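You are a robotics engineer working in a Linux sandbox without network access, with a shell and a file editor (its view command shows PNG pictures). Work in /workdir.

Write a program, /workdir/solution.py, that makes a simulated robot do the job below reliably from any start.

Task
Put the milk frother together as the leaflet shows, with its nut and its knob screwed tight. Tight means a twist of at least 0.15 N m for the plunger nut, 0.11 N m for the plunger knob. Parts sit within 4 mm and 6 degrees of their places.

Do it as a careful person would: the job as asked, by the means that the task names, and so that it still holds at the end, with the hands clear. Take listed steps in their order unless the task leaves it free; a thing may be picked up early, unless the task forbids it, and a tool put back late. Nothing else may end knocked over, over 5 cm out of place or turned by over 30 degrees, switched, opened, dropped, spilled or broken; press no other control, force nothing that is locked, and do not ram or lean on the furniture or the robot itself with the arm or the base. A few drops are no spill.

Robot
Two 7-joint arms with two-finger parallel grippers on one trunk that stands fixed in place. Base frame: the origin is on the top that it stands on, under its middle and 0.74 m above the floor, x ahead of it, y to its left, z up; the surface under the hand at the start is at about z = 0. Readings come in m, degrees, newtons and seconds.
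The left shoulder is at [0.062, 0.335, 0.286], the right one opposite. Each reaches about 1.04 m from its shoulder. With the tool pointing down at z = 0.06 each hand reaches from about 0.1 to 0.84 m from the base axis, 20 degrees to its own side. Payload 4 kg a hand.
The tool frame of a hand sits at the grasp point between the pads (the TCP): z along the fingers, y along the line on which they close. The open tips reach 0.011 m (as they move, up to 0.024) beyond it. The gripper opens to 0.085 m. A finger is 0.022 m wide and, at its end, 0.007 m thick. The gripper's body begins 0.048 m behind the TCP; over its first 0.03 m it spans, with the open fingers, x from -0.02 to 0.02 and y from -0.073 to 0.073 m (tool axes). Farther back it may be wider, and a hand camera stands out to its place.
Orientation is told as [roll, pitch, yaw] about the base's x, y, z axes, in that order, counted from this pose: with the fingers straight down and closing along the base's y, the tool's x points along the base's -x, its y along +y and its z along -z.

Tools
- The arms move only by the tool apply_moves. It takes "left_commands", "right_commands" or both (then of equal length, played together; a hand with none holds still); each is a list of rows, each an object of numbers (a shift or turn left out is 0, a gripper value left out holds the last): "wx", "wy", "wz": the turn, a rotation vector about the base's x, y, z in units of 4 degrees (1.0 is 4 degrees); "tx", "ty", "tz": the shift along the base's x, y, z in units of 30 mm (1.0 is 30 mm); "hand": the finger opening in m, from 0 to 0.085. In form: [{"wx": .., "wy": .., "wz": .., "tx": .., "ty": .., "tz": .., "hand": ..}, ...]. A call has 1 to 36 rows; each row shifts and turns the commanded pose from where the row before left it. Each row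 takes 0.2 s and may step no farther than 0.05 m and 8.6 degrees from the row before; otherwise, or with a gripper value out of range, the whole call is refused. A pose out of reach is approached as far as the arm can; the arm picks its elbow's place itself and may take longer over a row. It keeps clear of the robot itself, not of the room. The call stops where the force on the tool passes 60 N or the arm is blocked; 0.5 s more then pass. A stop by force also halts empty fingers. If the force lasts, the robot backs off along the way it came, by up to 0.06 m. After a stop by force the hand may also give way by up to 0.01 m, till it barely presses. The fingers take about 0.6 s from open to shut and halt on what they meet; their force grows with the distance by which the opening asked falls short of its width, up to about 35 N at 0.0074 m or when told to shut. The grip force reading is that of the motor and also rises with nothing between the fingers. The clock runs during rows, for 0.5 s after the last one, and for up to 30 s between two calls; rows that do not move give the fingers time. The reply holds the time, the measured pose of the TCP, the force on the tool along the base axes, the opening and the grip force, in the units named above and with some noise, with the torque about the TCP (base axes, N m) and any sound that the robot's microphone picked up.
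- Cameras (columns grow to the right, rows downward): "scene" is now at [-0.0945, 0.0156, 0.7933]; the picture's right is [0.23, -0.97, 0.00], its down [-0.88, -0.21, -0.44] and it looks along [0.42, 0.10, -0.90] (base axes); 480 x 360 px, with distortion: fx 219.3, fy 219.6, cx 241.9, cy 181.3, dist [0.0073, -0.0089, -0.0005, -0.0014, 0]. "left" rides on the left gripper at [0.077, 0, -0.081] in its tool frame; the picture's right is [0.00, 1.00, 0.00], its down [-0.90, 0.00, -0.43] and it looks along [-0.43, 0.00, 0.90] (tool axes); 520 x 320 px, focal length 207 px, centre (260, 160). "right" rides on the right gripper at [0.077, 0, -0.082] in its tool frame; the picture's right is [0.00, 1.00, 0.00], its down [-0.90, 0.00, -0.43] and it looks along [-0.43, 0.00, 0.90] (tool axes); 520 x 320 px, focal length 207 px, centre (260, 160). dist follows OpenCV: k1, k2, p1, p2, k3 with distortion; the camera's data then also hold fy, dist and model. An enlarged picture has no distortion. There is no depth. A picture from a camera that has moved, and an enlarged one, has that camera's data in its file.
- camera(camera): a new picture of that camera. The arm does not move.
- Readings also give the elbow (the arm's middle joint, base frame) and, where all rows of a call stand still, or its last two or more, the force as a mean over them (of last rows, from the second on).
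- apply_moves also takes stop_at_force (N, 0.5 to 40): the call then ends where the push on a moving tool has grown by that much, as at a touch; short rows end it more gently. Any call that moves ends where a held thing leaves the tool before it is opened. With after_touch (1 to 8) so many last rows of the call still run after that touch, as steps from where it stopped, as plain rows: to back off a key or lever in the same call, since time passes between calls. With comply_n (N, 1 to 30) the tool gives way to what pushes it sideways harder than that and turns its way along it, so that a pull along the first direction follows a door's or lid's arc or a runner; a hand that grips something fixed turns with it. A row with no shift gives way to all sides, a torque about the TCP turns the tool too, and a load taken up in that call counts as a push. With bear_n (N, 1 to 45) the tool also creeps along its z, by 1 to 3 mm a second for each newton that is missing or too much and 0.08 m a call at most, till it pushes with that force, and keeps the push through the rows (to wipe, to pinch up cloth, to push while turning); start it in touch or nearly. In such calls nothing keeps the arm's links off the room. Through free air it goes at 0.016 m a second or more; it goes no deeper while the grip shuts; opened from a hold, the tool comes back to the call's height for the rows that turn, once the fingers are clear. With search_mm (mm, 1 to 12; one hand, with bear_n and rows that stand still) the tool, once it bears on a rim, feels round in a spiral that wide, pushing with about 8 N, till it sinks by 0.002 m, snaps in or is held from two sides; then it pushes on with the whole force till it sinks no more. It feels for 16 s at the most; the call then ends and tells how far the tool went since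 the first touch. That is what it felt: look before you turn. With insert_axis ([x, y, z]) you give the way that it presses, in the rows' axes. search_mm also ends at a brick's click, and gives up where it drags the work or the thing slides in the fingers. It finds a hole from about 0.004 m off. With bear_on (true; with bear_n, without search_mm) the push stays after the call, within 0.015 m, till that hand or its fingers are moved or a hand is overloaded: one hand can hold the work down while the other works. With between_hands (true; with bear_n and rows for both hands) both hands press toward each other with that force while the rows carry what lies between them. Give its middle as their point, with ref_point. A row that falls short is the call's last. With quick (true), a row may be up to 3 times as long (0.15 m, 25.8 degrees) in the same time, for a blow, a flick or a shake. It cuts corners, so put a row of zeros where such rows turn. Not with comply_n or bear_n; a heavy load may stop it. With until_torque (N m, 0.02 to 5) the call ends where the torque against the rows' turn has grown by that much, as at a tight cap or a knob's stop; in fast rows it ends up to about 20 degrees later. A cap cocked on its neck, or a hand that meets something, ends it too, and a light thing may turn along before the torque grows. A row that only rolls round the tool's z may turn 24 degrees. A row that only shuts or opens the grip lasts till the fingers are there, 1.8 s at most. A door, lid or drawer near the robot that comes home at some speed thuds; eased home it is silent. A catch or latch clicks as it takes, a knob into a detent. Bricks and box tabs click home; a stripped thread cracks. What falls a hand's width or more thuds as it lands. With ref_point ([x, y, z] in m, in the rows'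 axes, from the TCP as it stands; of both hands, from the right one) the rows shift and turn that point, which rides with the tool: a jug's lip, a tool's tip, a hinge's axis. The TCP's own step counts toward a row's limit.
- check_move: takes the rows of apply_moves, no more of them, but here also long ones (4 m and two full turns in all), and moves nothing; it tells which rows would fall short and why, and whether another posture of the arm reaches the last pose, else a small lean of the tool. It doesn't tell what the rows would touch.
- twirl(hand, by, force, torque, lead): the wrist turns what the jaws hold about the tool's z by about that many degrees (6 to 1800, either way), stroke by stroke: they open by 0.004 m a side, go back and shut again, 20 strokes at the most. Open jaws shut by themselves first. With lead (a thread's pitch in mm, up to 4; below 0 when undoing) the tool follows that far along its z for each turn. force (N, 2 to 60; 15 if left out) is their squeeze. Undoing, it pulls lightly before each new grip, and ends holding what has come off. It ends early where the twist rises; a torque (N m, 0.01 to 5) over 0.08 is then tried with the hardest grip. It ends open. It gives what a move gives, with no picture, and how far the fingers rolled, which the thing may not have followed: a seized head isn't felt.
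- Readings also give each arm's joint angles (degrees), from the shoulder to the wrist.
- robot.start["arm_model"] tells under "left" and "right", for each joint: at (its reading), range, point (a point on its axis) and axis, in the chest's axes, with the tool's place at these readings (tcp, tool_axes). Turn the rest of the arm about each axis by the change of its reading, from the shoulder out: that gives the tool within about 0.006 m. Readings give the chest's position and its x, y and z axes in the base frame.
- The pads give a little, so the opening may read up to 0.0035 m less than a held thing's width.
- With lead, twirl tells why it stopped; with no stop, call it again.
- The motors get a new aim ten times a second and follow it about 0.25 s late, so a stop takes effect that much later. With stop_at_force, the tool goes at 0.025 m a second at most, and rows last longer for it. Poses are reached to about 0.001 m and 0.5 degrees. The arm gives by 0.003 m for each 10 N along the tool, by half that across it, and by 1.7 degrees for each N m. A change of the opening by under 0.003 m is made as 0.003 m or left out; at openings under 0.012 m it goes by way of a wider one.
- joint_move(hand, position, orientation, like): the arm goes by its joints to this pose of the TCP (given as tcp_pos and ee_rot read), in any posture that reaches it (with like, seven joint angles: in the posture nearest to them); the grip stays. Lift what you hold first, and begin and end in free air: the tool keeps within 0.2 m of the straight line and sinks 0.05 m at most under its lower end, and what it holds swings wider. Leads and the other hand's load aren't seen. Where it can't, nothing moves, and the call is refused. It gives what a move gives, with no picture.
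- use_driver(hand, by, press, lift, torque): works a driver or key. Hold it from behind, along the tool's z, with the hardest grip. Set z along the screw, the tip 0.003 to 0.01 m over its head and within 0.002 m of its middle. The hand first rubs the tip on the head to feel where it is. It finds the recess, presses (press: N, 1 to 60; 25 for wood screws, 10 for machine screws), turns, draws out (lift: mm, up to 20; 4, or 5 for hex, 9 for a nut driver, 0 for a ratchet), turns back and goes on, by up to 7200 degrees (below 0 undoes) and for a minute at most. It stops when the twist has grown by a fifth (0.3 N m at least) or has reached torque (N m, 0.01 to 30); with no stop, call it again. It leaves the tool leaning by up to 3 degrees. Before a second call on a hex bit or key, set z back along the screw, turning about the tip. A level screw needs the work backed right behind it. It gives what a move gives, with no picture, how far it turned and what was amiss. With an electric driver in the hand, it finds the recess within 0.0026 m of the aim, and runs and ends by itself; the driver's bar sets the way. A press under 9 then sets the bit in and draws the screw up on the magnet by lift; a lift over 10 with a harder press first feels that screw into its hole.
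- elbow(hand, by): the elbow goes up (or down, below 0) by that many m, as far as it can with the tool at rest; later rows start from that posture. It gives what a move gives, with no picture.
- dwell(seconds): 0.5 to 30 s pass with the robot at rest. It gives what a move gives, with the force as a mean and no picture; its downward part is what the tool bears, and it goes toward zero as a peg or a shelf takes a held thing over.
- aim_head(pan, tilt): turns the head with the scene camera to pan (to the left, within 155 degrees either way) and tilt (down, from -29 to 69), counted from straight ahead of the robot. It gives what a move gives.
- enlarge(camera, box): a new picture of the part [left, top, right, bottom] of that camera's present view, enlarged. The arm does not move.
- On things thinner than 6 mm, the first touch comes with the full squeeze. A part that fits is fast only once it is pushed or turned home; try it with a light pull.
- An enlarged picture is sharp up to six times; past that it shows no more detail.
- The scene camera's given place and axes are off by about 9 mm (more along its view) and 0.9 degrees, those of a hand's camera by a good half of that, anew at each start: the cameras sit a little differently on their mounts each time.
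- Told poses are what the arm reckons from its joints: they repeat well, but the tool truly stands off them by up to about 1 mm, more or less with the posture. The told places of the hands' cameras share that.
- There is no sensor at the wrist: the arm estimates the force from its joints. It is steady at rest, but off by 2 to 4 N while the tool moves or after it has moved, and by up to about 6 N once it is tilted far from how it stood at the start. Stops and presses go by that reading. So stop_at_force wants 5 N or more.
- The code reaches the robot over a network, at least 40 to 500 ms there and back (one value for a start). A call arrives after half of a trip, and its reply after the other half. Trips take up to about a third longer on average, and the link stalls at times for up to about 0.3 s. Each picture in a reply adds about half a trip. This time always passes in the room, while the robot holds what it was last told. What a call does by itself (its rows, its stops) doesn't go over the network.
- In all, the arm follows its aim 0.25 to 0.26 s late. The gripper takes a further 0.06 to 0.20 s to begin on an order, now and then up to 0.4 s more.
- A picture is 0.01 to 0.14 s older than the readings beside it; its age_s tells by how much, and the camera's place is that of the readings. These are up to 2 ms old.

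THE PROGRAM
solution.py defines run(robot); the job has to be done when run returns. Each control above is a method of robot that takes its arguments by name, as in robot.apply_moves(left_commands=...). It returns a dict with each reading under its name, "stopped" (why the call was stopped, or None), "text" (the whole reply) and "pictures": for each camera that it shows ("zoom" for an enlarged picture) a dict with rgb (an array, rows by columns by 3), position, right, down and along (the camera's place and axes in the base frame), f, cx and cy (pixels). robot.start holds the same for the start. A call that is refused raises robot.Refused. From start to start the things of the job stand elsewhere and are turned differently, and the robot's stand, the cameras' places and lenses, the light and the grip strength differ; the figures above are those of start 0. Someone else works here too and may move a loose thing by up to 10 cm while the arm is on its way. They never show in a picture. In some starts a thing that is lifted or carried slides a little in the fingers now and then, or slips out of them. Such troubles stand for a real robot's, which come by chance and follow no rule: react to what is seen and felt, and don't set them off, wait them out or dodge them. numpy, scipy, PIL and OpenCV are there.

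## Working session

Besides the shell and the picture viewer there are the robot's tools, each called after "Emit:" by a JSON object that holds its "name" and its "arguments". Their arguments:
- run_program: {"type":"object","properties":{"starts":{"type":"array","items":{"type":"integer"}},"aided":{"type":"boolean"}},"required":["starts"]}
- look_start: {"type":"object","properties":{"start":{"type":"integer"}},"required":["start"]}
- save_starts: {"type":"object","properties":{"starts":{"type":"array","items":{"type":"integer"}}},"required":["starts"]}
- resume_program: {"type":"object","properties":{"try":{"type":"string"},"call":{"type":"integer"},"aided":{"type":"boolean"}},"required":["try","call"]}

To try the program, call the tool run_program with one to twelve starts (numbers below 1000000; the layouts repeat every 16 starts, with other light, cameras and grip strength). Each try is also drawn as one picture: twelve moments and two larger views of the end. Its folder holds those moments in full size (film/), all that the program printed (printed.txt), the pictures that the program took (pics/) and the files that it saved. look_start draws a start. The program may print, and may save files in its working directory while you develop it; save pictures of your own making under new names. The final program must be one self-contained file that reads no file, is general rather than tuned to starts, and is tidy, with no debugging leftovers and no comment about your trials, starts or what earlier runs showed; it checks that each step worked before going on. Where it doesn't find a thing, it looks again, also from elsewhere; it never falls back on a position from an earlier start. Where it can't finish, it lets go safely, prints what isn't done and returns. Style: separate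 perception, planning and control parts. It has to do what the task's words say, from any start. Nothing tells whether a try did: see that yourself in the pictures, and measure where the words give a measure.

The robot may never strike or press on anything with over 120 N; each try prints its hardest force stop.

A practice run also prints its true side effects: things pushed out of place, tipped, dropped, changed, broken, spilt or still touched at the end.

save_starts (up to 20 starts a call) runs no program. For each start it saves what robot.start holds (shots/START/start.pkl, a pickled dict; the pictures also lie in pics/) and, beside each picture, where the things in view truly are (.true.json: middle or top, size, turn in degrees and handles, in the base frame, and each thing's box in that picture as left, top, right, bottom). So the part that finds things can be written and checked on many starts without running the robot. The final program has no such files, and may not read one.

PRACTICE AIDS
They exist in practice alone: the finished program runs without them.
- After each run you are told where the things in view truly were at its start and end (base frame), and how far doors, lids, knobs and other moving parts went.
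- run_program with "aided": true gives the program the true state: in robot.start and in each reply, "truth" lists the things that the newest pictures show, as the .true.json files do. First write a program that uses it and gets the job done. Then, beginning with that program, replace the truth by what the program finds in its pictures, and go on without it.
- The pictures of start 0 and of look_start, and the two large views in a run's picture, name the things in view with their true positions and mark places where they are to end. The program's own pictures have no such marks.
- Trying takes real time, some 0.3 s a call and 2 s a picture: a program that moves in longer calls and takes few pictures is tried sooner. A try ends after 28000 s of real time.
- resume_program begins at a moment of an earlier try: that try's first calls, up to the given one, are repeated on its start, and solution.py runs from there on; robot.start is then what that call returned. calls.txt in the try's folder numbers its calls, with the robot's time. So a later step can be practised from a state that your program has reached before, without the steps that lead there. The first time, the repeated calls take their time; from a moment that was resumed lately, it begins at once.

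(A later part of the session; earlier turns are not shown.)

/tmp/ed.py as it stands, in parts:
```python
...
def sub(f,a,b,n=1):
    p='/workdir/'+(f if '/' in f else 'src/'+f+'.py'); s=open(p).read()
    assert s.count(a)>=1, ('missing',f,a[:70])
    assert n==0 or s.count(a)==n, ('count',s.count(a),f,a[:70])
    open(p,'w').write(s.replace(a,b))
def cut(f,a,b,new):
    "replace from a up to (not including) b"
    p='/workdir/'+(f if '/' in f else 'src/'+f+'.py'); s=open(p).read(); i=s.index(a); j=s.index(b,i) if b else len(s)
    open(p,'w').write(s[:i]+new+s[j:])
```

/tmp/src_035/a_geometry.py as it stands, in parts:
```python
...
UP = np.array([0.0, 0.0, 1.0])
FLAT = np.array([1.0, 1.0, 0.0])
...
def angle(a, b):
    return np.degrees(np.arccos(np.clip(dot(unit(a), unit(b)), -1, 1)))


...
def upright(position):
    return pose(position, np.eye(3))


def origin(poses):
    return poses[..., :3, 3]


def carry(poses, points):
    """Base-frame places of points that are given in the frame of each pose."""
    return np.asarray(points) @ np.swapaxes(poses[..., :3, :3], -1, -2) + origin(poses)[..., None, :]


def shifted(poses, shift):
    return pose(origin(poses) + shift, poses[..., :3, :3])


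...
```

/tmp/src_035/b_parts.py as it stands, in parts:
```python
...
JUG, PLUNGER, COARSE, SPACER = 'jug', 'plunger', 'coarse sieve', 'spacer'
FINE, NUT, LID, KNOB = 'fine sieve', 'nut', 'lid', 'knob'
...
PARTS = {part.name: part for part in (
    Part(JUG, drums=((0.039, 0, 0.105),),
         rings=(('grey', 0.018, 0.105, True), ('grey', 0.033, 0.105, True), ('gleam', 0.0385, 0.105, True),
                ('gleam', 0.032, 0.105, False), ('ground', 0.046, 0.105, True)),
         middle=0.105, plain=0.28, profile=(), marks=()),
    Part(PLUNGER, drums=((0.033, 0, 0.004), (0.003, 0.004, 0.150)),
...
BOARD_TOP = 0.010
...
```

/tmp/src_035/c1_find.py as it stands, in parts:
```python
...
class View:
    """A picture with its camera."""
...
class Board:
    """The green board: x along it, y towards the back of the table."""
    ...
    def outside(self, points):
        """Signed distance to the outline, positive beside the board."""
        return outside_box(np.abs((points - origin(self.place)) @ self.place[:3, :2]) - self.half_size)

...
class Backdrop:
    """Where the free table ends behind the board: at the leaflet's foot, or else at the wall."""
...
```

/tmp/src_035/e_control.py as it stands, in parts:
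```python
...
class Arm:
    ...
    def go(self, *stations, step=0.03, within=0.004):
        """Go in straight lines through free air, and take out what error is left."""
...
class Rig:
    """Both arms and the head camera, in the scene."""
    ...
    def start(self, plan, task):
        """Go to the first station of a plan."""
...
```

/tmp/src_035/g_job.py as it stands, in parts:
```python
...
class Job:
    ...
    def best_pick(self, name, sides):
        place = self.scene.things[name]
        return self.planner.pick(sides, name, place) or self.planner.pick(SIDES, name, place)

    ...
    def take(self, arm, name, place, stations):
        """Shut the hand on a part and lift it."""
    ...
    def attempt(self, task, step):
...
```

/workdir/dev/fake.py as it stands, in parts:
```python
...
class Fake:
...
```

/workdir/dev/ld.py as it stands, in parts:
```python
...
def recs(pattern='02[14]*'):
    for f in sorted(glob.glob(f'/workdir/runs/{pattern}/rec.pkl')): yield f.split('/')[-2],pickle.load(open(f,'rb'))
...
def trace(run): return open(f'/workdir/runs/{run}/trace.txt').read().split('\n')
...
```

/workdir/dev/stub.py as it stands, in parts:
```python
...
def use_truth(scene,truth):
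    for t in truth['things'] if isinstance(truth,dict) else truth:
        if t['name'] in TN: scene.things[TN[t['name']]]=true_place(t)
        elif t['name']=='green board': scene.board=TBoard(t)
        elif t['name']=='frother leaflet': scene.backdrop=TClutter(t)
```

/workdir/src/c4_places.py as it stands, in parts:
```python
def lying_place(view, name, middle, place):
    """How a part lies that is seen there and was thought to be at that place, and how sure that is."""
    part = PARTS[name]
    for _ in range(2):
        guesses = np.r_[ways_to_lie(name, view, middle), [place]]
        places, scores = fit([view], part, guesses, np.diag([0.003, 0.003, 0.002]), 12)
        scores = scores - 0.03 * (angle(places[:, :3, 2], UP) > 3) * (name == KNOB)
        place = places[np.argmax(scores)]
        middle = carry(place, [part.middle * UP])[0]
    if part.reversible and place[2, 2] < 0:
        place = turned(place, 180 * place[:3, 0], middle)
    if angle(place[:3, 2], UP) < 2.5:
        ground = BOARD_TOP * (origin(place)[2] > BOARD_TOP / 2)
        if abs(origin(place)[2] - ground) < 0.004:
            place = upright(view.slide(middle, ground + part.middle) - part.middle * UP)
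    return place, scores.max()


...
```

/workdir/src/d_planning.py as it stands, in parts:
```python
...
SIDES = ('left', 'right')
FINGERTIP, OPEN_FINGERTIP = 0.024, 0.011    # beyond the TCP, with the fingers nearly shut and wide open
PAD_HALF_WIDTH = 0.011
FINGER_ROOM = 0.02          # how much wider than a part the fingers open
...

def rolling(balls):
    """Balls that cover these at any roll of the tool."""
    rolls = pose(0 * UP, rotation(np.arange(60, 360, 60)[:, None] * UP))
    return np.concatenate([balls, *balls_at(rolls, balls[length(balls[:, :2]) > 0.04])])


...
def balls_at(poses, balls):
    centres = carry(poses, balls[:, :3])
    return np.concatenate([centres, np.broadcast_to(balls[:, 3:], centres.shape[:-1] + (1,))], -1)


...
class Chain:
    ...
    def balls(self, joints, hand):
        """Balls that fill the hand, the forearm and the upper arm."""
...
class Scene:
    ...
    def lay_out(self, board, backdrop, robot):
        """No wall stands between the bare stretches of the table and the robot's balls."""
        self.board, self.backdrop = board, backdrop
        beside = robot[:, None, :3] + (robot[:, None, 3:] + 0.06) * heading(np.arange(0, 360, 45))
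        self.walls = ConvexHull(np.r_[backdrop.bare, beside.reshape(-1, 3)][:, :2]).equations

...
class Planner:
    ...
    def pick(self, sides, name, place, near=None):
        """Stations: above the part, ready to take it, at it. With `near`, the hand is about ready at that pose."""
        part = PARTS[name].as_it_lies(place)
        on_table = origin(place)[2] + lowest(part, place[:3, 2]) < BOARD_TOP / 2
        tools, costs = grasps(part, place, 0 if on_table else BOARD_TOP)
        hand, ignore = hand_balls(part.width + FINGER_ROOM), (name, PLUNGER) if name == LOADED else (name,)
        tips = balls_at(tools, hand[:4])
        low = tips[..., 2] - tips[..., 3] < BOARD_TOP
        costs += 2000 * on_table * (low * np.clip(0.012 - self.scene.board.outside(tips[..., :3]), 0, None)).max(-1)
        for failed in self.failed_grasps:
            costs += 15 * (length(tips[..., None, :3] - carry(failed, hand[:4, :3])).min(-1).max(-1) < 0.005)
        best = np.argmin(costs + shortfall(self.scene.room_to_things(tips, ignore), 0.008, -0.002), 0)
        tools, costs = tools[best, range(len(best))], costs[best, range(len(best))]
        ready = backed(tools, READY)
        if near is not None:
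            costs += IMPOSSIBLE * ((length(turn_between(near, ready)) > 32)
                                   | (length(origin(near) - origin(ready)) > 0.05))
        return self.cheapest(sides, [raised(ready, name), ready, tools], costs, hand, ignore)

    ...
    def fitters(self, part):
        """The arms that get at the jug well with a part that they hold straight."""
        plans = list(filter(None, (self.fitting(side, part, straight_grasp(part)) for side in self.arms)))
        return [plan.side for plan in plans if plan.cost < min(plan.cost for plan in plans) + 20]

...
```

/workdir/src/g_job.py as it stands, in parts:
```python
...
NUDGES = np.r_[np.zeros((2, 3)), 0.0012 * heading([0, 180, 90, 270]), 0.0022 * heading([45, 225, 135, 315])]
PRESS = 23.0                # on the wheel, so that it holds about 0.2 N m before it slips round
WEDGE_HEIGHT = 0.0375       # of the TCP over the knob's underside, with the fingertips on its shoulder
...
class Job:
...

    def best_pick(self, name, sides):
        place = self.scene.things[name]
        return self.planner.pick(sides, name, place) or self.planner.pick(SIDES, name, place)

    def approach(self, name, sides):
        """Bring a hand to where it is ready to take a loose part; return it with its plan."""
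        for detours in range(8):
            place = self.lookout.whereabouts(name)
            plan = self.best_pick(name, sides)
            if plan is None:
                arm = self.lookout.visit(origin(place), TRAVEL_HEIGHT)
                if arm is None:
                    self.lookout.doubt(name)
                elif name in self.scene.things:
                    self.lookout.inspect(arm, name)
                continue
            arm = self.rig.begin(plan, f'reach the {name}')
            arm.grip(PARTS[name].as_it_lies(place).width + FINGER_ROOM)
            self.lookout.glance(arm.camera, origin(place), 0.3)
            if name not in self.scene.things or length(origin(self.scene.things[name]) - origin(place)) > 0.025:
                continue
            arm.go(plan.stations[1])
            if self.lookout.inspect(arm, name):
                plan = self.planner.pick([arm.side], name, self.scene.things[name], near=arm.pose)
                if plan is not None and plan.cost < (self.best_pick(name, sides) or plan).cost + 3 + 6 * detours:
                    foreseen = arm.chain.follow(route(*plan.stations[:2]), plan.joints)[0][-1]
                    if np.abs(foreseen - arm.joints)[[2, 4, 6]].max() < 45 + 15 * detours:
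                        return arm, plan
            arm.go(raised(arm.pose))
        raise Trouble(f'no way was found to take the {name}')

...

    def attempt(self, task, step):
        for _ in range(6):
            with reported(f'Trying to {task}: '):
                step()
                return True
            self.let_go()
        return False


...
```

```bash
cd /workdir && cp -r src /tmp/src_036 && cat /tmp/ed.py && cat > /tmp/e1.py <<'E'
exec(open('/tmp/ed.py').read())
sub('c4_places',"* (name == KNOB)","* (part.radius < 0.02)")
sub('d_planning',"""def rolling(balls):""",'''def finger_ends(opening):
    """Points (in the tool frame) on the outer faces of the fingers, near their tips."""
    return np.array([(x, s * (opening / 2 + 0.007), FINGERTIP - back) for x in (-PAD_HALF_WIDTH, 0, PAD_HALF_WIDTH)
                     for s in (-1, 1) for back in (0, 0.004, 0.008, 0.012)])


def rolling(balls):''')
sub('d_planning',"""        tips = balls_at(tools, hand[:4])
        low = tips[..., 2] - tips[..., 3] < BOARD_TOP
        costs += 2000 * on_table * (low * np.clip(0.012 - self.scene.board.outside(tips[..., :3]), 0, None)).max(-1)
""","""        tips, ends = balls_at(tools, hand[:4]), carry(tools, finger_ends(part.width + FINGER_ROOM))
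        to_board = np.where(ends[..., 2] < BOARD_TOP + 0.001, self.scene.board.outside(ends), 1).min(-1)
        costs += 60 * on_table * np.clip(1 - to_board / 0.007, 0, 2) ** 2
""")
sub('g_job',"""        place = self.scene.things[name]
        return self.planner.pick(sides, name, place) or self.planner.pick(SIDES, name, place)
""",'''        """The plan for one of these hands, unless the other one does much better and can pass the part on."""
        place = self.scene.things[name]
        plan = self.planner.pick(sides, name, place)
        if plan is None or plan.cost > PASSING_ON:
            other = self.planner.pick([side for side in SIDES if side not in sides], name, place)
            if plan is None or (other is not None and other.cost + PASSING_ON < plan.cost):
                return other
        return plan
''')
sub('g_job',"""PRESS = 23.0 ""","""PASSING_ON = 40.0           # the cost of standing a part on the board for the other hand
PRESS = 23.0 """)
sub('g_job',"""    def attempt(self, task, step):
        for _ in range(6):""","""    def attempt(self, task, step):
        for _ in range(8):""")
E
python3 /tmp/e1.py; cat dev/plan_test.py; cat dev/plan_random.py; cat dev/build.sh
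```

```text
import re,sys
def sub(f,a,b,n=1):
    p='/workdir/'+(f if '/' in f else 'src/'+f+'.py'); s=open(p).read()
    assert s.count(a)>=1, ('missing',f,a[:70])
    assert n==0 or s.count(a)==n, ('count',s.count(a),f,a[:70])
    open(p,'w').write(s.replace(a,b))
def cut(f,a,b,new):
    "replace from a up to (not including) b"
    p='/workdir/'+(f if '/' in f else 'src/'+f+'.py'); s=open(p).read(); i=s.index(a); j=s.index(b,i) if b else len(s)
    open(p,'w').write(s[:i]+new+s[j:])
exec(open('/workdir/dev/ld.py').read())
sys.path.insert(0,'/workdir/dev'); import fake
HEAD={int(n.split('start')[1])%16:[r for r in rec if r['cam']=='scene'][0]['picture'] for n,rec in recs()}
for k in sys.argv[1:]:
    F=fake.Fake(k); rig=Rig(F); sc=rig.scene; P=rig.planner; use_truth(sc,F.start['truth']); t=time.time(); out=[]
    try:
        for a in rig.arms.values(): a.go(shifted(a.pose,(.36-origin(a.pose)[2])*UP))
        v=View(HEAD.get(int(k),F.start['pictures']['scene'])); b=Board(v); tb=sc.board.place; sc.lay_out(b,Backdrop(v,b),np.r_[[(*a.chain.foot,.13) for a in rig.arms.values()],rig.balls()])
        sc.board.place=sc.backdrop.place=shifted(b.place,origin(tb)-origin(b.place))
        for s in rig.arms:
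            p=P.calibration(s); a=rig.begin(p,'cal'); a.go(*p.stations); out.append('cal %.0f'%p.cost)
        for n in (PLUNGER,COARSE,SPACER,FINE,NUT,LOADED,LID,KNOB):
            if n==LOADED:
                t0=time.time(); sd,spot=P.workplace(sc.things[PLUNGER]); p=P.pick([sd],LOADED,sc.things[PLUNGER]); a=rig.begin(p,'out'); g=np.linalg.inv(p.stations[-1])@sc.things.pop(PLUNGER)
                p2=P.set_down(a.side,PARTS[LOADED],g,spot[None]); rig.begin(p2,'down'); sc.things[LOADED]=upright(spot)
                top,w=P.two_hands(spot); S=rig.begin(w,'side'); T=rig.start(P.twirl(top.side,spot,True),'top'); S.go(*w.stations[1:]); S.go(w.stations[0])
                out.append('\n     nut: spot %s out %.0f down %.0f top %s %.0f side %.0f %s cpu %.0f\n    '%(((spot-origin(sc.board.place))[:2]@sc.board.place[:2,:2]).round(2),p.cost,p2.cost,top.side,top.cost,w.cost,w.joints.round(),time.time()-t0))
            if n not in sc.things: out.append(n+' unseen'); continue
            fs=P.fitters(PARTS[n]); p=P.pick(fs,n,sc.things[n]) or (out.append('OTHER') or P.pick(SIDES,n,sc.things[n])); a=rig.begin(p,n); g=np.linalg.inv(p.stations[-1])@sc.things.pop(n)
            if n==KNOB:
                q=P.set_down(a.side,PARTS[n],g@pose(0*UP,rotation([0,70,0])),P.free_spots(.18)[:12:2]); out.append('(down %s)'%(q and '%.0f'%q.cost))
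            q=P.fitting(a.side,PARTS[n],g); rig.begin(q,'fit '+n)
            out.append('%s %s %.0f/%.0f%s'%(n[:6],a.side[0],p.cost,q.cost,' lean %.0f'%angle(g[:3,2],-UP) if angle(g[:3,2],-UP)>1 else ''))
            if n in(PLUNGER,LOADED): sc.things[PLUNGER]=upright(origin(sc.things[JUG])+JUG_FLOOR*UP)
    except Trouble as e: out.append('TROUBLE '+str(e))
    print(k,' | '.join(out),'cpu %.0f'%(time.time()-t),'t',round(F.t),'MB',__import__('resource').getrusage(0).ru_maxrss>>10,flush=True)
exec(open('/workdir/dev/ld.py').read())
sys.path.insert(0,'/workdir/dev'); import fake
HEAD={int(n.split('start')[1])%16:[r for r in rec if r['cam']=='scene'][0]['picture'] for n,rec in recs()}
def scatter(sc,rng):
    B=sc.board.place; sc.things={}
    def put(n,mean,spread,gapmin=.001):
        while True:
            p=carry(B,[np.r_[mean+rng.uniform(-1,1,2)*spread,0]])[0]; part=PARTS[n]; r=part.radius
            o=sc.board.outside(p)
            if -.3*r<o<r or (n in(JUG,PLUNGER) and o>-r): continue
            pl=pose(p+sc.ground(p)*UP,rotation(rng.uniform(0,360)*UP))
            if part.reversible and rng.random()<.25:
                pl=pose(p+(sc.ground(p)+r)*UP,rotation(rng.uniform(0,360)*UP)@rotation([90,0,0])); pl=shifted(pl,-part.middle*pl[:3,2])
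            ring=np.c_[p+np.r_[r*heading(np.arange(0,360,15)),np.zeros((1,3))]+(sc.ground(p)+.003)*UP,np.zeros(25)]
            if n==JUG: ring=np.r_[ring,[(*carry(pl,[(.06,0,.02)])[0],.02)]]
            if sc.room_to_things(ring)>gapmin and sc.backdrop.depth(ring).max()<0 and gap(ring,np.array(MAST))>.02: sc.things[n]=pl; return
    put(JUG,np.zeros(2),(.045,.045)); put(PLUNGER,np.array([-.11,.04]),(.07,.04),.005)
    for n,m,s in((COARSE,(-.22,.04),(.1,.09)),(FINE,(-.1,-.02),(.23,.09)),(LID,(.17,.04),(.09,.06)),(SPACER,(0,.02),(.33,.12)),(NUT,(.08,.02),(.24,.12)),(KNOB,(.17,.02),(.15,.13))): put(n,np.array(m),s)
for seed in map(int,sys.argv[1:]):
    k=seed%16; F=fake.Fake(k); rig=Rig(F); sc=rig.scene; P=rig.planner; use_truth(sc,F.start['truth']); t=time.time(); out=[]; n='-'
    try:
        for a in rig.arms.values(): a.go(shifted(a.pose,(.36-origin(a.pose)[2])*UP))
        v=View(HEAD.get(int(k),F.start['pictures']['scene'])); b=Board(v); tb=sc.board.place; sc.lay_out(b,Backdrop(v,b),np.r_[[(*a.chain.foot,.13) for a in rig.arms.values()],rig.balls()])
        b.place=tb; b.half_size=np.array([.23,.105]); scatter(sc,np.random.default_rng(seed))
        for s in rig.arms:
            p=P.calibration(s); a=rig.begin(p,'cal'); a.go(*p.stations); out.append('cal %.0f'%p.cost)
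        for n in (PLUNGER,COARSE,SPACER,FINE,NUT,LOADED,LID,KNOB):
            if n==LOADED:
                sd,spot=P.workplace(sc.things[PLUNGER]); p=P.pick([sd],LOADED,sc.things[PLUNGER]); a=rig.begin(p,'out'); g=np.linalg.inv(p.stations[-1])@sc.things.pop(PLUNGER)
                p2=P.set_down(a.side,PARTS[LOADED],g,spot[None]); rig.begin(p2,'down'); sc.things[LOADED]=upright(spot)
                top,w=P.two_hands(spot); S=rig.begin(w,'side'); T=rig.start(P.twirl(top.side,spot,True),'top'); S.go(*w.stations[1:]); S.go(w.stations[0])
                out.append('two %.0f %.0f'%(top.cost,w.cost))
            fs=P.fitters(PARTS[n]) or SIDES; p=P.pick(fs,n,sc.things[n]) or (out.append('OTHER') or P.pick(SIDES,n,sc.things[n])); a=rig.begin(p,n); g=np.linalg.inv(p.stations[-1])@sc.things.pop(n)
            lean=angle(g[:3,2],-UP); lean=min(lean,180-lean); out.append('%s %.0f'%(n[:4],p.cost)+(' L%.0f'%lean if lean>1 else ''))
            if lean>PARTS[n].lean or a.side not in fs: continue
            if g[2,2]>0: g=turned(g,180*g[:3,0],carry(g,[PARTS[n].middle*UP])[0])
            q=P.fitting(a.side,PARTS[n],g); rig.begin(q,'fit '+n); out[-1]+='/%.0f'%q.cost
            if n in(PLUNGER,LOADED): sc.things[PLUNGER]=upright(origin(sc.things[JUG])+JUG_FLOOR*UP)
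    except Trouble as e:
        out.append('TROUBLE '+str(e)+' '+str({m[:4]:((origin(q)-origin(tb))@tb[:3,:2]*1000).round().astype(int).tolist() for m,q in sc.things.items()}))
    print(seed,' | '.join(out),flush=True)
#!/bin/bash
# build solution.py; with "trace" the development trace is appended; a second argument lists toppling tests
cd /workdir; cat src/*.py > solution.py; if [ "$1" = trace ]; then cat dev/trace.py >> solution.py; fi
if [ -n "$2" ]; then sed "s/{INJECT}/{$2}/" dev/inject.py >> solution.py; fi
python -m py_compile solution.py && rm -rf __pycache__; wc -l solution.py
```

```bash
cd /workdir && cat > /tmp/e2.py <<'E'
exec(open('/tmp/ed.py').read())
cut('g_job',"    def best_pick","    def approach",'''    def best_pick(self, name, sides):
        """The plan for one of these hands, unless the other one had better bring the part onto the board."""
        place = self.scene.things[name]
        plan = self.planner.pick(sides, name, place)
        if plan is None or (plan.cost > PASSING_ON and self.scene.board.outside(origin(place)) > 0):
            best = self.planner.pick(SIDES, name, place)
            if plan is None or best.cost + PASSING_ON < plan.cost:
                return best
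        return plan

''')
E
python3 /tmp/e2.py; cat > /tmp/t3.py <<'E'
exec(open('/workdir/dev/ld.py').read())
sys.path.insert(0,'/workdir/dev'); import fake
HEAD={int(n.split('start')[1])%16:[r for r in rec if r['cam']=='scene'][0]['picture'] for n,rec in recs()}
for k in (11,9,3):
    F=fake.Fake(k); rig=Rig(F); sc=rig.scene; P=rig.planner; use_truth(sc,F.start['truth'])
    for a in rig.arms.values(): a.go(shifted(a.pose,(.36-origin(a.pose)[2])*UP))
    v=View(HEAD.get(int(k),F.start['pictures']['scene'])); b=Board(v); tb=sc.board.place; sc.lay_out(b,Backdrop(v,b),np.r_[[(*a.chain.foot,.13) for a in rig.arms.values()],rig.balls()])
    b.place=tb; b.half_size=np.array([.23,.105])
    sc.things={JUG:sc.things[JUG]}
    print(k,'fitters',P.fitters(PARTS[SPACER]))
    for n in (SPACER,NUT,KNOB):
      r=PARTS[n].radius
      for loc in ((-.176,.105+r+.008),(-.176,.105+r+.001),(.1,.105+r+.002),(.1,-.105-r-.001),(.23+r+.001,0),(-.23-r-.002,.05)):
        sc.things[n]=upright(carry(tb,[(*loc,0)])[0]*FLAT); out=[]
        for s in SIDES:
            p=P.pick([s],n,sc.things[n])
            if p is None: out.append('None'); continue
            e=carry(p.stations[-1],finger_ends(PARTS[n].width+FINGER_ROOM)); tb_=np.where(e[:,2]<.011,b.outside(e),1).min()
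            out.append('%s %.0f lean %.0f room %.1f'%(s,p.cost,angle(p.stations[-1][:3,2],-UP),min(tb_*1e3,99)))
        print('  ',n,np.round(loc,3),origin(sc.things[n]).round(2),out,flush=True)
      del sc.things[n]
E
python3 /tmp/t3.py
```

```text
11 fitters ['left', 'right']
   spacer [-0.176  0.122] [0.39 0.4  0.  ] ['left 8 lean 0 room 6.0', 'right 80 lean 30 room 3.1']
   spacer [-0.176  0.115] [0.38 0.4  0.  ] ['left 15 lean 0 room 5.0', 'right 215 lean 30 room -3.9']
   spacer [0.1   0.116] [0.38 0.13 0.  ] ['left 26 lean 0 room 6.0', 'right 10 lean 0 room 6.0']
   spacer [ 0.1   -0.115] [0.15 0.13 0.  ] ['left 50 lean 20 room 3.4', 'right 10 lean 0 room 5.0']
   spacer [0.24 0.  ] [ 0.27 -0.01  0.  ] ['left 13 lean 0 room 5.0', 'right 14 lean 0 room 5.0']
   spacer [-0.241  0.05 ] [0.32 0.47 0.  ] ['left 21 lean 0 room 6.0', 'right 31 lean 25 room 4.0']
   nut [-0.176  0.126] [0.39 0.4  0.  ] ['left 7 lean 0 room 9.8', 'right 71 lean 25 room 0.4']
   nut [-0.176  0.119] [0.39 0.4  0.  ] ['left 10 lean 0 room 8.8', 'right 128 lean 30 room -0.3']
   nut [0.1  0.12] [0.39 0.13 0.  ] ['left 23 lean 0 room 9.8', 'right 7 lean 0 room 9.8']
   nut [ 0.1   -0.119] [0.15 0.13 0.  ] ['left 32 lean 20 room 5.7', 'right 6 lean 0 room 8.8']
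   nut [0.244 0.   ] [ 0.27 -0.02  0.  ] ['left 8 lean 0 room 8.8', 'right 9 lean 0 room 8.8']
   nut [-0.245  0.05 ] [0.32 0.47 0.  ] ['left 14 lean 10 room 7.3', 'right 17 lean 30 room 8.2']
   knob [-0.176  0.128] [0.4 0.4 0. ] ['left 7 lean 0 room 12.0', 'right 50 lean 30 room 3.3']
   knob [-0.176  0.121] [0.39 0.4  0.  ] ['left 11 lean 0 room 5.0', 'right 174 lean 30 room -3.7']
   knob [0.1   0.122] [0.39 0.13 0.  ] ['left 21 lean 0 room 6.0', 'right 6 lean 0 room 6.0']
   knob [ 0.1   -0.121] [0.15 0.13 0.  ] ['left 45 lean 20 room 9.5', 'right 7 lean 0 room 5.0']
   knob [0.246 0.   ] [ 0.27 -0.02  0.  ] ['left 9 lean 0 room 5.0', 'right 11 lean 0 room 5.0']
   knob [-0.247  0.05 ] [0.32 0.48 0.  ] ['left 16 lean 0 room 6.0', 'right 31 lean 30 room 12.7']
9 fitters ['left', 'right']
   spacer [-0.176  0.122] [0.53 0.19 0.  ] ['left 10 lean 10 room 7.3', 'right 32 lean 20 room 3.9']
   spacer [-0.176  0.115] [0.52 0.19 0.  ] ['left 22 lean 10 room 4.2', 'right 146 lean 20 room -3.1']
   spacer [0.1   0.116] [ 0.33 -0.    0.  ] ['left 27 lean 0 room 6.0', 'right 9 lean 0 room 6.0']
   spacer [ 0.1   -0.115] [0.16 0.16 0.  ] ['left 38 lean 20 room 3.4', 'right 24 lean 0 room 5.0']
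   spacer [0.24 0.  ] [ 0.15 -0.02  0.  ] ['left 14 lean 0 room 5.0', 'right 16 lean 0 room 5.0']
   spacer [-0.241  0.05 ] [0.52 0.28 0.  ] ['left 10 lean 0 room 6.0', 'right 28 lean 20 room 4.4']
   nut [-0.176  0.126] [0.53 0.18 0.  ] ['left 11 lean 10 room 11.3', 'right 17 lean 30 room 6.7']
   nut [-0.176  0.119] [0.52 0.19 0.  ] ['left 13 lean 10 room 8.3', 'right 76 lean 20 room 0.2']
   nut [0.1  0.12] [ 0.33 -0.01  0.  ] ['left 27 lean 0 room 9.8', 'right 9 lean 0 room 9.8']
   nut [ 0.1   -0.119] [0.16 0.16 0.  ] ['left 21 lean 20 room 5.7', 'right 13 lean 25 room 6.4']
   nut [0.244 0.   ] [ 0.14 -0.02  0.  ] ['left 9 lean 0 room 8.8', 'right 9 lean 10 room 8.3']
   nut [-0.245  0.05 ] [0.52 0.29 0.  ] ['left 9 lean 0 room 9.8', 'right 16 lean 30 room 8.2']
   knob [-0.176  0.128] [0.53 0.18 0.  ] ['left 20 lean 0 room 12.0', 'right 32 lean 25 room 9.5']
   knob [-0.176  0.121] [0.53 0.19 0.  ] ['left 23 lean 0 room 5.0', 'right 43 lean 40 room 4.0']
   knob [0.1   0.122] [ 0.33 -0.01  0.  ] ['left 23 lean 0 room 6.0', 'right 5 lean 0 room 6.0']
   knob [ 0.1   -0.121] [0.16 0.16 0.  ] ['left 33 lean 20 room 9.5', 'right 21 lean 0 room 5.0']
   knob [0.246 0.   ] [ 0.14 -0.03  0.  ] ['left 10 lean 0 room 5.0', 'right 12 lean 0 room 5.0']
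   knob [-0.247  0.05 ] [0.53 0.29 0.  ] ['left 7 lean 0 room 6.0', 'right 30 lean 30 room 12.7']
3 fitters ['left', 'right']
   spacer [-0.176  0.122] [0.51 0.2  0.  ] ['left 7 lean 0 room 10.6', 'right 32 lean 30 room 4.3']
   spacer [-0.176  0.115] [0.51 0.21 0.  ] ['left 20 lean 0 room 3.6', 'right 140 lean 25 room -2.3']
   spacer [0.1   0.116] [0.32 0.   0.  ] ['left 32 lean 0 room 4.6', 'right 22 lean 0 room 4.6']
   spacer [ 0.1   -0.115] [0.15 0.16 0.  ] ['left 51 lean 20 room 2.0', 'right 33 lean 0 room 3.6']
   spacer [0.24 0.  ] [ 0.14 -0.03  0.  ] ['left 21 lean 0 room 3.6', 'right 27 lean 0 room 3.6']
   spacer [-0.241  0.05 ] [0.5 0.3 0. ] ['left 16 lean 0 room 4.6', 'right 38 lean 20 room 3.0']
   nut [-0.176  0.126] [0.52 0.2  0.  ] ['left 3 lean 0 room 8.3', 'right 20 lean 30 room 8.2']
   nut [-0.176  0.119] [0.51 0.2  0.  ] ['left 7 lean 0 room 7.2', 'right 67 lean 30 room 1.2']
   nut [0.1  0.12] [ 0.33 -0.    0.  ] ['left 22 lean 10 room 5.8', 'right 15 lean 0 room 8.2']
   nut [ 0.1   -0.119] [0.15 0.16 0.  ] ['left 22 lean 20 room 6.2', 'right 16 lean 20 room 6.2']
   nut [0.244 0.   ] [ 0.14 -0.03  0.  ] ['left 8 lean 0 room 7.2', 'right 9 lean 10 room 6.7']
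   nut [-0.245  0.05 ] [0.5 0.3 0. ] ['left 9 lean 0 room 8.2', 'right 14 lean 30 room 6.7']
   knob [-0.176  0.128] [0.52 0.2  0.  ] ['left 3 lean 0 room 10.3', 'right 34 lean 30 room 12.1']
   knob [-0.176  0.121] [0.51 0.2  0.  ] ['left 19 lean 0 room 3.3', 'right 41 lean 35 room 5.3']
   knob [0.1   0.122] [ 0.33 -0.    0.  ] ['left 30 lean 0 room 4.3', 'right 20 lean 0 room 4.3']
   knob [ 0.1   -0.121] [0.15 0.16 0.  ] ['left 32 lean 25 room 9.0', 'right 26 lean 25 room 9.0']
   knob [0.246 0.   ] [ 0.14 -0.03  0.  ] ['left 20 lean 0 room 3.3', 'right 23 lean 10 room 5.6']
   knob [-0.247  0.05 ] [0.51 0.3  0.  ] ['left 15 lean 0 room 4.3', 'right 28 lean 25 room 10.0']
```

```bash
cd /workdir && for d in runs/0[23]*; do if [ -f $d/printed.txt ]; then n=$(grep -c . $d/printed.txt); m=$(grep -E "not in the hand|moved in the fingers|leaves|left the" $d/printed.txt | sed -E 's/Trying to //; s/: the .*(not in the hand|moved in the fingers|left the).*/ [\1]/' | tr '\n' ';' | cut -c1-200); e=$(grep -E "^Not done|put together" $d/printed.txt | cut -c1-50); [ -n "$m" ] && echo "$(basename $d): $m => $e"; fi; done; ls runs | cut -c1-3 | uniq -c | tail -16
```

```text
028_start33: put the coarse sieve on the rod [left the]; => Not done: screw the knob tight
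029_start32: put the plunger into the jug [left the];put the coarse sieve on the rod [left the]; => Not done: put the coarse sieve on the rod; put the
029_start43: put the coarse sieve on the rod [left the]; => The frother is put together.
029_start47: put the plunger into the jug [left the];put the coarse sieve on the rod [left the]; => The frother is put together.
030_start51: put the plunger into the jug [not in the hand]; => The frother is put together.
031_start65: put the coarse sieve on the rod [left the]; => The frother is put together.
031_start77: put the plunger into the jug [left the]; => 
032_start56: put the spacer on the rod [left the]; => The frother is put together.
032_start61: put the nut on the rod [left the]; => Not done: screw the knob on tight
032_start67: put the coarse sieve on the rod [left the];put the lid on [left the]; => The frother is put together.
032_start76: put the plunger into the jug [left the];put the coarse sieve on the rod [left the];screw the nut tight [left the]; => The frother is put together.
032_start84: put the plunger into the jug [not in the hand]; => 
033_start32: put the spacer on the rod [left the];put the lid on [left the]; => The frother is put together.
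033_start78: put the plunger into the jug [left the];put the plunger into the jug [left the];put the plunger back into the jug [left the]; => The frother is put together.
033_start80: screw the nut tight [left the]; => The frother is put together.
033_start84: put the plunger into the jug [not in the hand]; => 
033_start90: put the spacer on the rod [left the];screw the nut tight [left the]; => The frother is put together.
033_start93: put the fine sieve on the rod [left the]; => The frother is put together.
034_start120: screw the knob on tight [moved in the fingers]; => The frother is put together.
036_start128: screw the nut tight [left the]; => The frother is put together.
036_start130: put the coarse sieve on the rod [left the];put the fine sieve on the rod [left the];put the lid on [left the]; => The frother is put together.
036_start131: put the plunger into the jug [left the];put the plunger into the jug [left the];put the plunger back into the jug [left the];put the plunger back into the jug [left the]; => The frother is put together.
036_start134: screw the nut tight [left the];screw the nut tight [left the]; => The frother is put together.
036_start135: put the fine sieve on the rod [left the];put the fine sieve on the rod [left the]; => The frother is put together.
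036_start141: put the nut on the rod [left the];put the nut on the rod [left the]; => The frother is put together.
      1 020
      4 021
      1 022
      1 023
     12 024
      1 025
      5 026
      2 027
      8 028
     12 029
      4 030
      6 031
     12 032
     12 033
     12 034
     12 036
```

```bash
cd /workdir && cat > /tmp/t4.py <<'E'
import re,os
for run in sorted(os.listdir('/workdir/runs')):
    if run[:3] not in('029','031','032','033','034','036'): continue
    p=f'/workdir/runs/{run}/trace.txt'
    if not os.path.exists(p): continue
    L=open(p).read().split('\n'); take=None; stack=''
    for i,l in enumerate(L):
        m=re.search(r'^ *(\d+) +(\S+) .*> take (\w+) (.*?) \[(.*?)\]',l)
        if m: take=(float(m.group(2)),m.group(4),m.group(5)); stack='take'
        m=re.search(r'> (go_to_jug|start_on_rod|set_down|into_jug|onto_rod|tool_for|check_grasp)',l)
        if m: stack=m.group(1)
        if '! stopped' in l and 'left the' in l:
            z=re.search(r'\| z (\S+)',l).group(1); t=float(l.split()[1])
            nx=[x for x in L[i:i+12] if '| at [' in x]
            at=re.search(r'\| at \[(.*?)\]',nx[0]).group(1) if nx else ''
            print(run,take[1][:10],'dt %.0f'%(t-take[0]),stack,'z',z,'from',' '.join(take[2].split()),'at',' '.join(at.split()))
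E
python3 /tmp/t4.py
```

```text
029_start32 plunger dt 11 take z 0.3106 from 378.1 293.3 10. at 340.3 174.6 329.7
029_start32 coarse sie dt 15 go_to_jug z 0.2738 from 481.7 314.2 10. at 326.3 283.5 299.6
029_start43 coarse sie dt 10 take z 0.1139 from 320. 412.9 10. at 333.2 405.2 113.6
029_start47 plunger dt 13 take z 0.2240 from 420.1 177.3 10. at 419.9 177.8 224.1
029_start47 coarse sie dt 14 take z 0.2405 from 483.9 241.1 10. at 413.8 267.7 299.9
031_start65 coarse sie dt 13 take z 0.2397 from 271.3 212.2 10. at 229. -25.3 273.9
031_start77 plunger dt 10 take z 0.2282 from 320.5 273.5 10. at 320.9 273.7 227.8
032_start56 spacer dt 20 go_to_jug z 0.2484 from 157.3 6.6 10. at 350. 107.5 273.2
032_start61 nut dt 14 take z 0.1253 from 221.7 -18. 10. at 221.6 -17.7 125.3
032_start67 coarse sie dt 21 check_grasp z 0.1970 from 408.8 297.3 10. at 321.6 109.1 197.
032_start67 lid dt 11 take z 0.1672 from 177.8 -59.5 7.2 at 160.3 -80.9 167.2
032_start76 plunger dt 10 take z 0.2134 from 418.2 180.2 10. at 418.3 180.3 213.1
032_start76 coarse sie dt 13 take z 0.1637 from 482.3 243.3 10. at 481.8 243.3 164.1
032_start76 plunger wi dt 11 take z 0.2285 from 321.4 144.1 14. at 320.8 143.7 228.2
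033_start32 spacer dt 10 take z 0.1567 from 532. 252.2 8.3 at 478.6 278.9 156.8
033_start32 lid dt 11 take z 0.1968 from 182. 35.5 10. at 182.1 36.2 196.7
033_start78 plunger dt 17 go_to_jug z 0.3189 from 425.6 258.3 10. at 272.8 177.8 273.9
033_start78 plunger dt 13 take z 0.2495 from 407. 243.3 10. at 273.3 176.2 274.
033_start78 plunger wi dt 12 take z 0.2420 from 356.7 256.8 10. at 313.5 211.4 274.1
033_start80 plunger wi dt 9 take z 0.2495 from 315.4 219.4 14. at 274.7 183.7 274.4
033_start90 spacer dt 15 go_to_jug z 0.2746 from 578.4 408.4 0. at 407.8 423.9 299.6
033_start90 plunger wi dt 9 take z 0.2283 from 320.1 171.5 14. at 319.9 174.4 228.
033_start93 fine sieve dt 12 take z 0.1352 from 221.7 332.9 10. at 236.4 324. 135.7
036_start128 plunger wi dt 9 take z 0.2177 from 316.3 217.6 14. at 316.6 216.2 217.7
036_start130 coarse sie dt 12 take z 0.0883 from 482.3 241.4 10. at 482.3 241.8 88.3
036_start130 fine sieve dt 12 take z 0.1831 from 418.3 370.9 9.2 at 440.9 393.5 183.5
036_start130 lid dt 11 take z 0.1171 from 199.9 -32.5 10. at 200.1 -32.3 117.2
036_start131 plunger dt 10 take z 0.2201 from 405.7 190.2 10. at 405.7 189.9 220.4
036_start131 plunger dt 13 take z 0.3104 from 406.3 191.2 10. at 355.1 66.6 274.6
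036_start131 plunger wi dt 11 take z 0.2132 from 382.4 243.9 10. at 382.2 243.6 212.8
036_start131 plunger wi dt 12 take z 0.2417 from 381.1 244.7 10. at 320.4 400.4 360.2
036_start134 plunger wi dt 13 take z 0.2822 from 253.7 172.4 14. at 288.3 132.2 273.7
036_start134 plunger wi dt 13 take z 0.3106 from 252.5 171.9 14. at 303.3 154.9 273.7
036_start135 fine sieve dt 10 take z 0.0417 from 152. 258. 10.3 at 160.7 264.6 41.8
036_start135 fine sieve dt 20 go_to_jug z 0.2462 from 140.8 252.9 10. at 221.3 58.5 273.8
036_start141 nut dt 12 take z 0.1323 from 222.2 -17.8 10. at 222.5 -18.1 132.4
036_start141 nut dt 12 take z 0.1010 from 222.2 -20.1 10. at 222.3 -19.6 101.1
```

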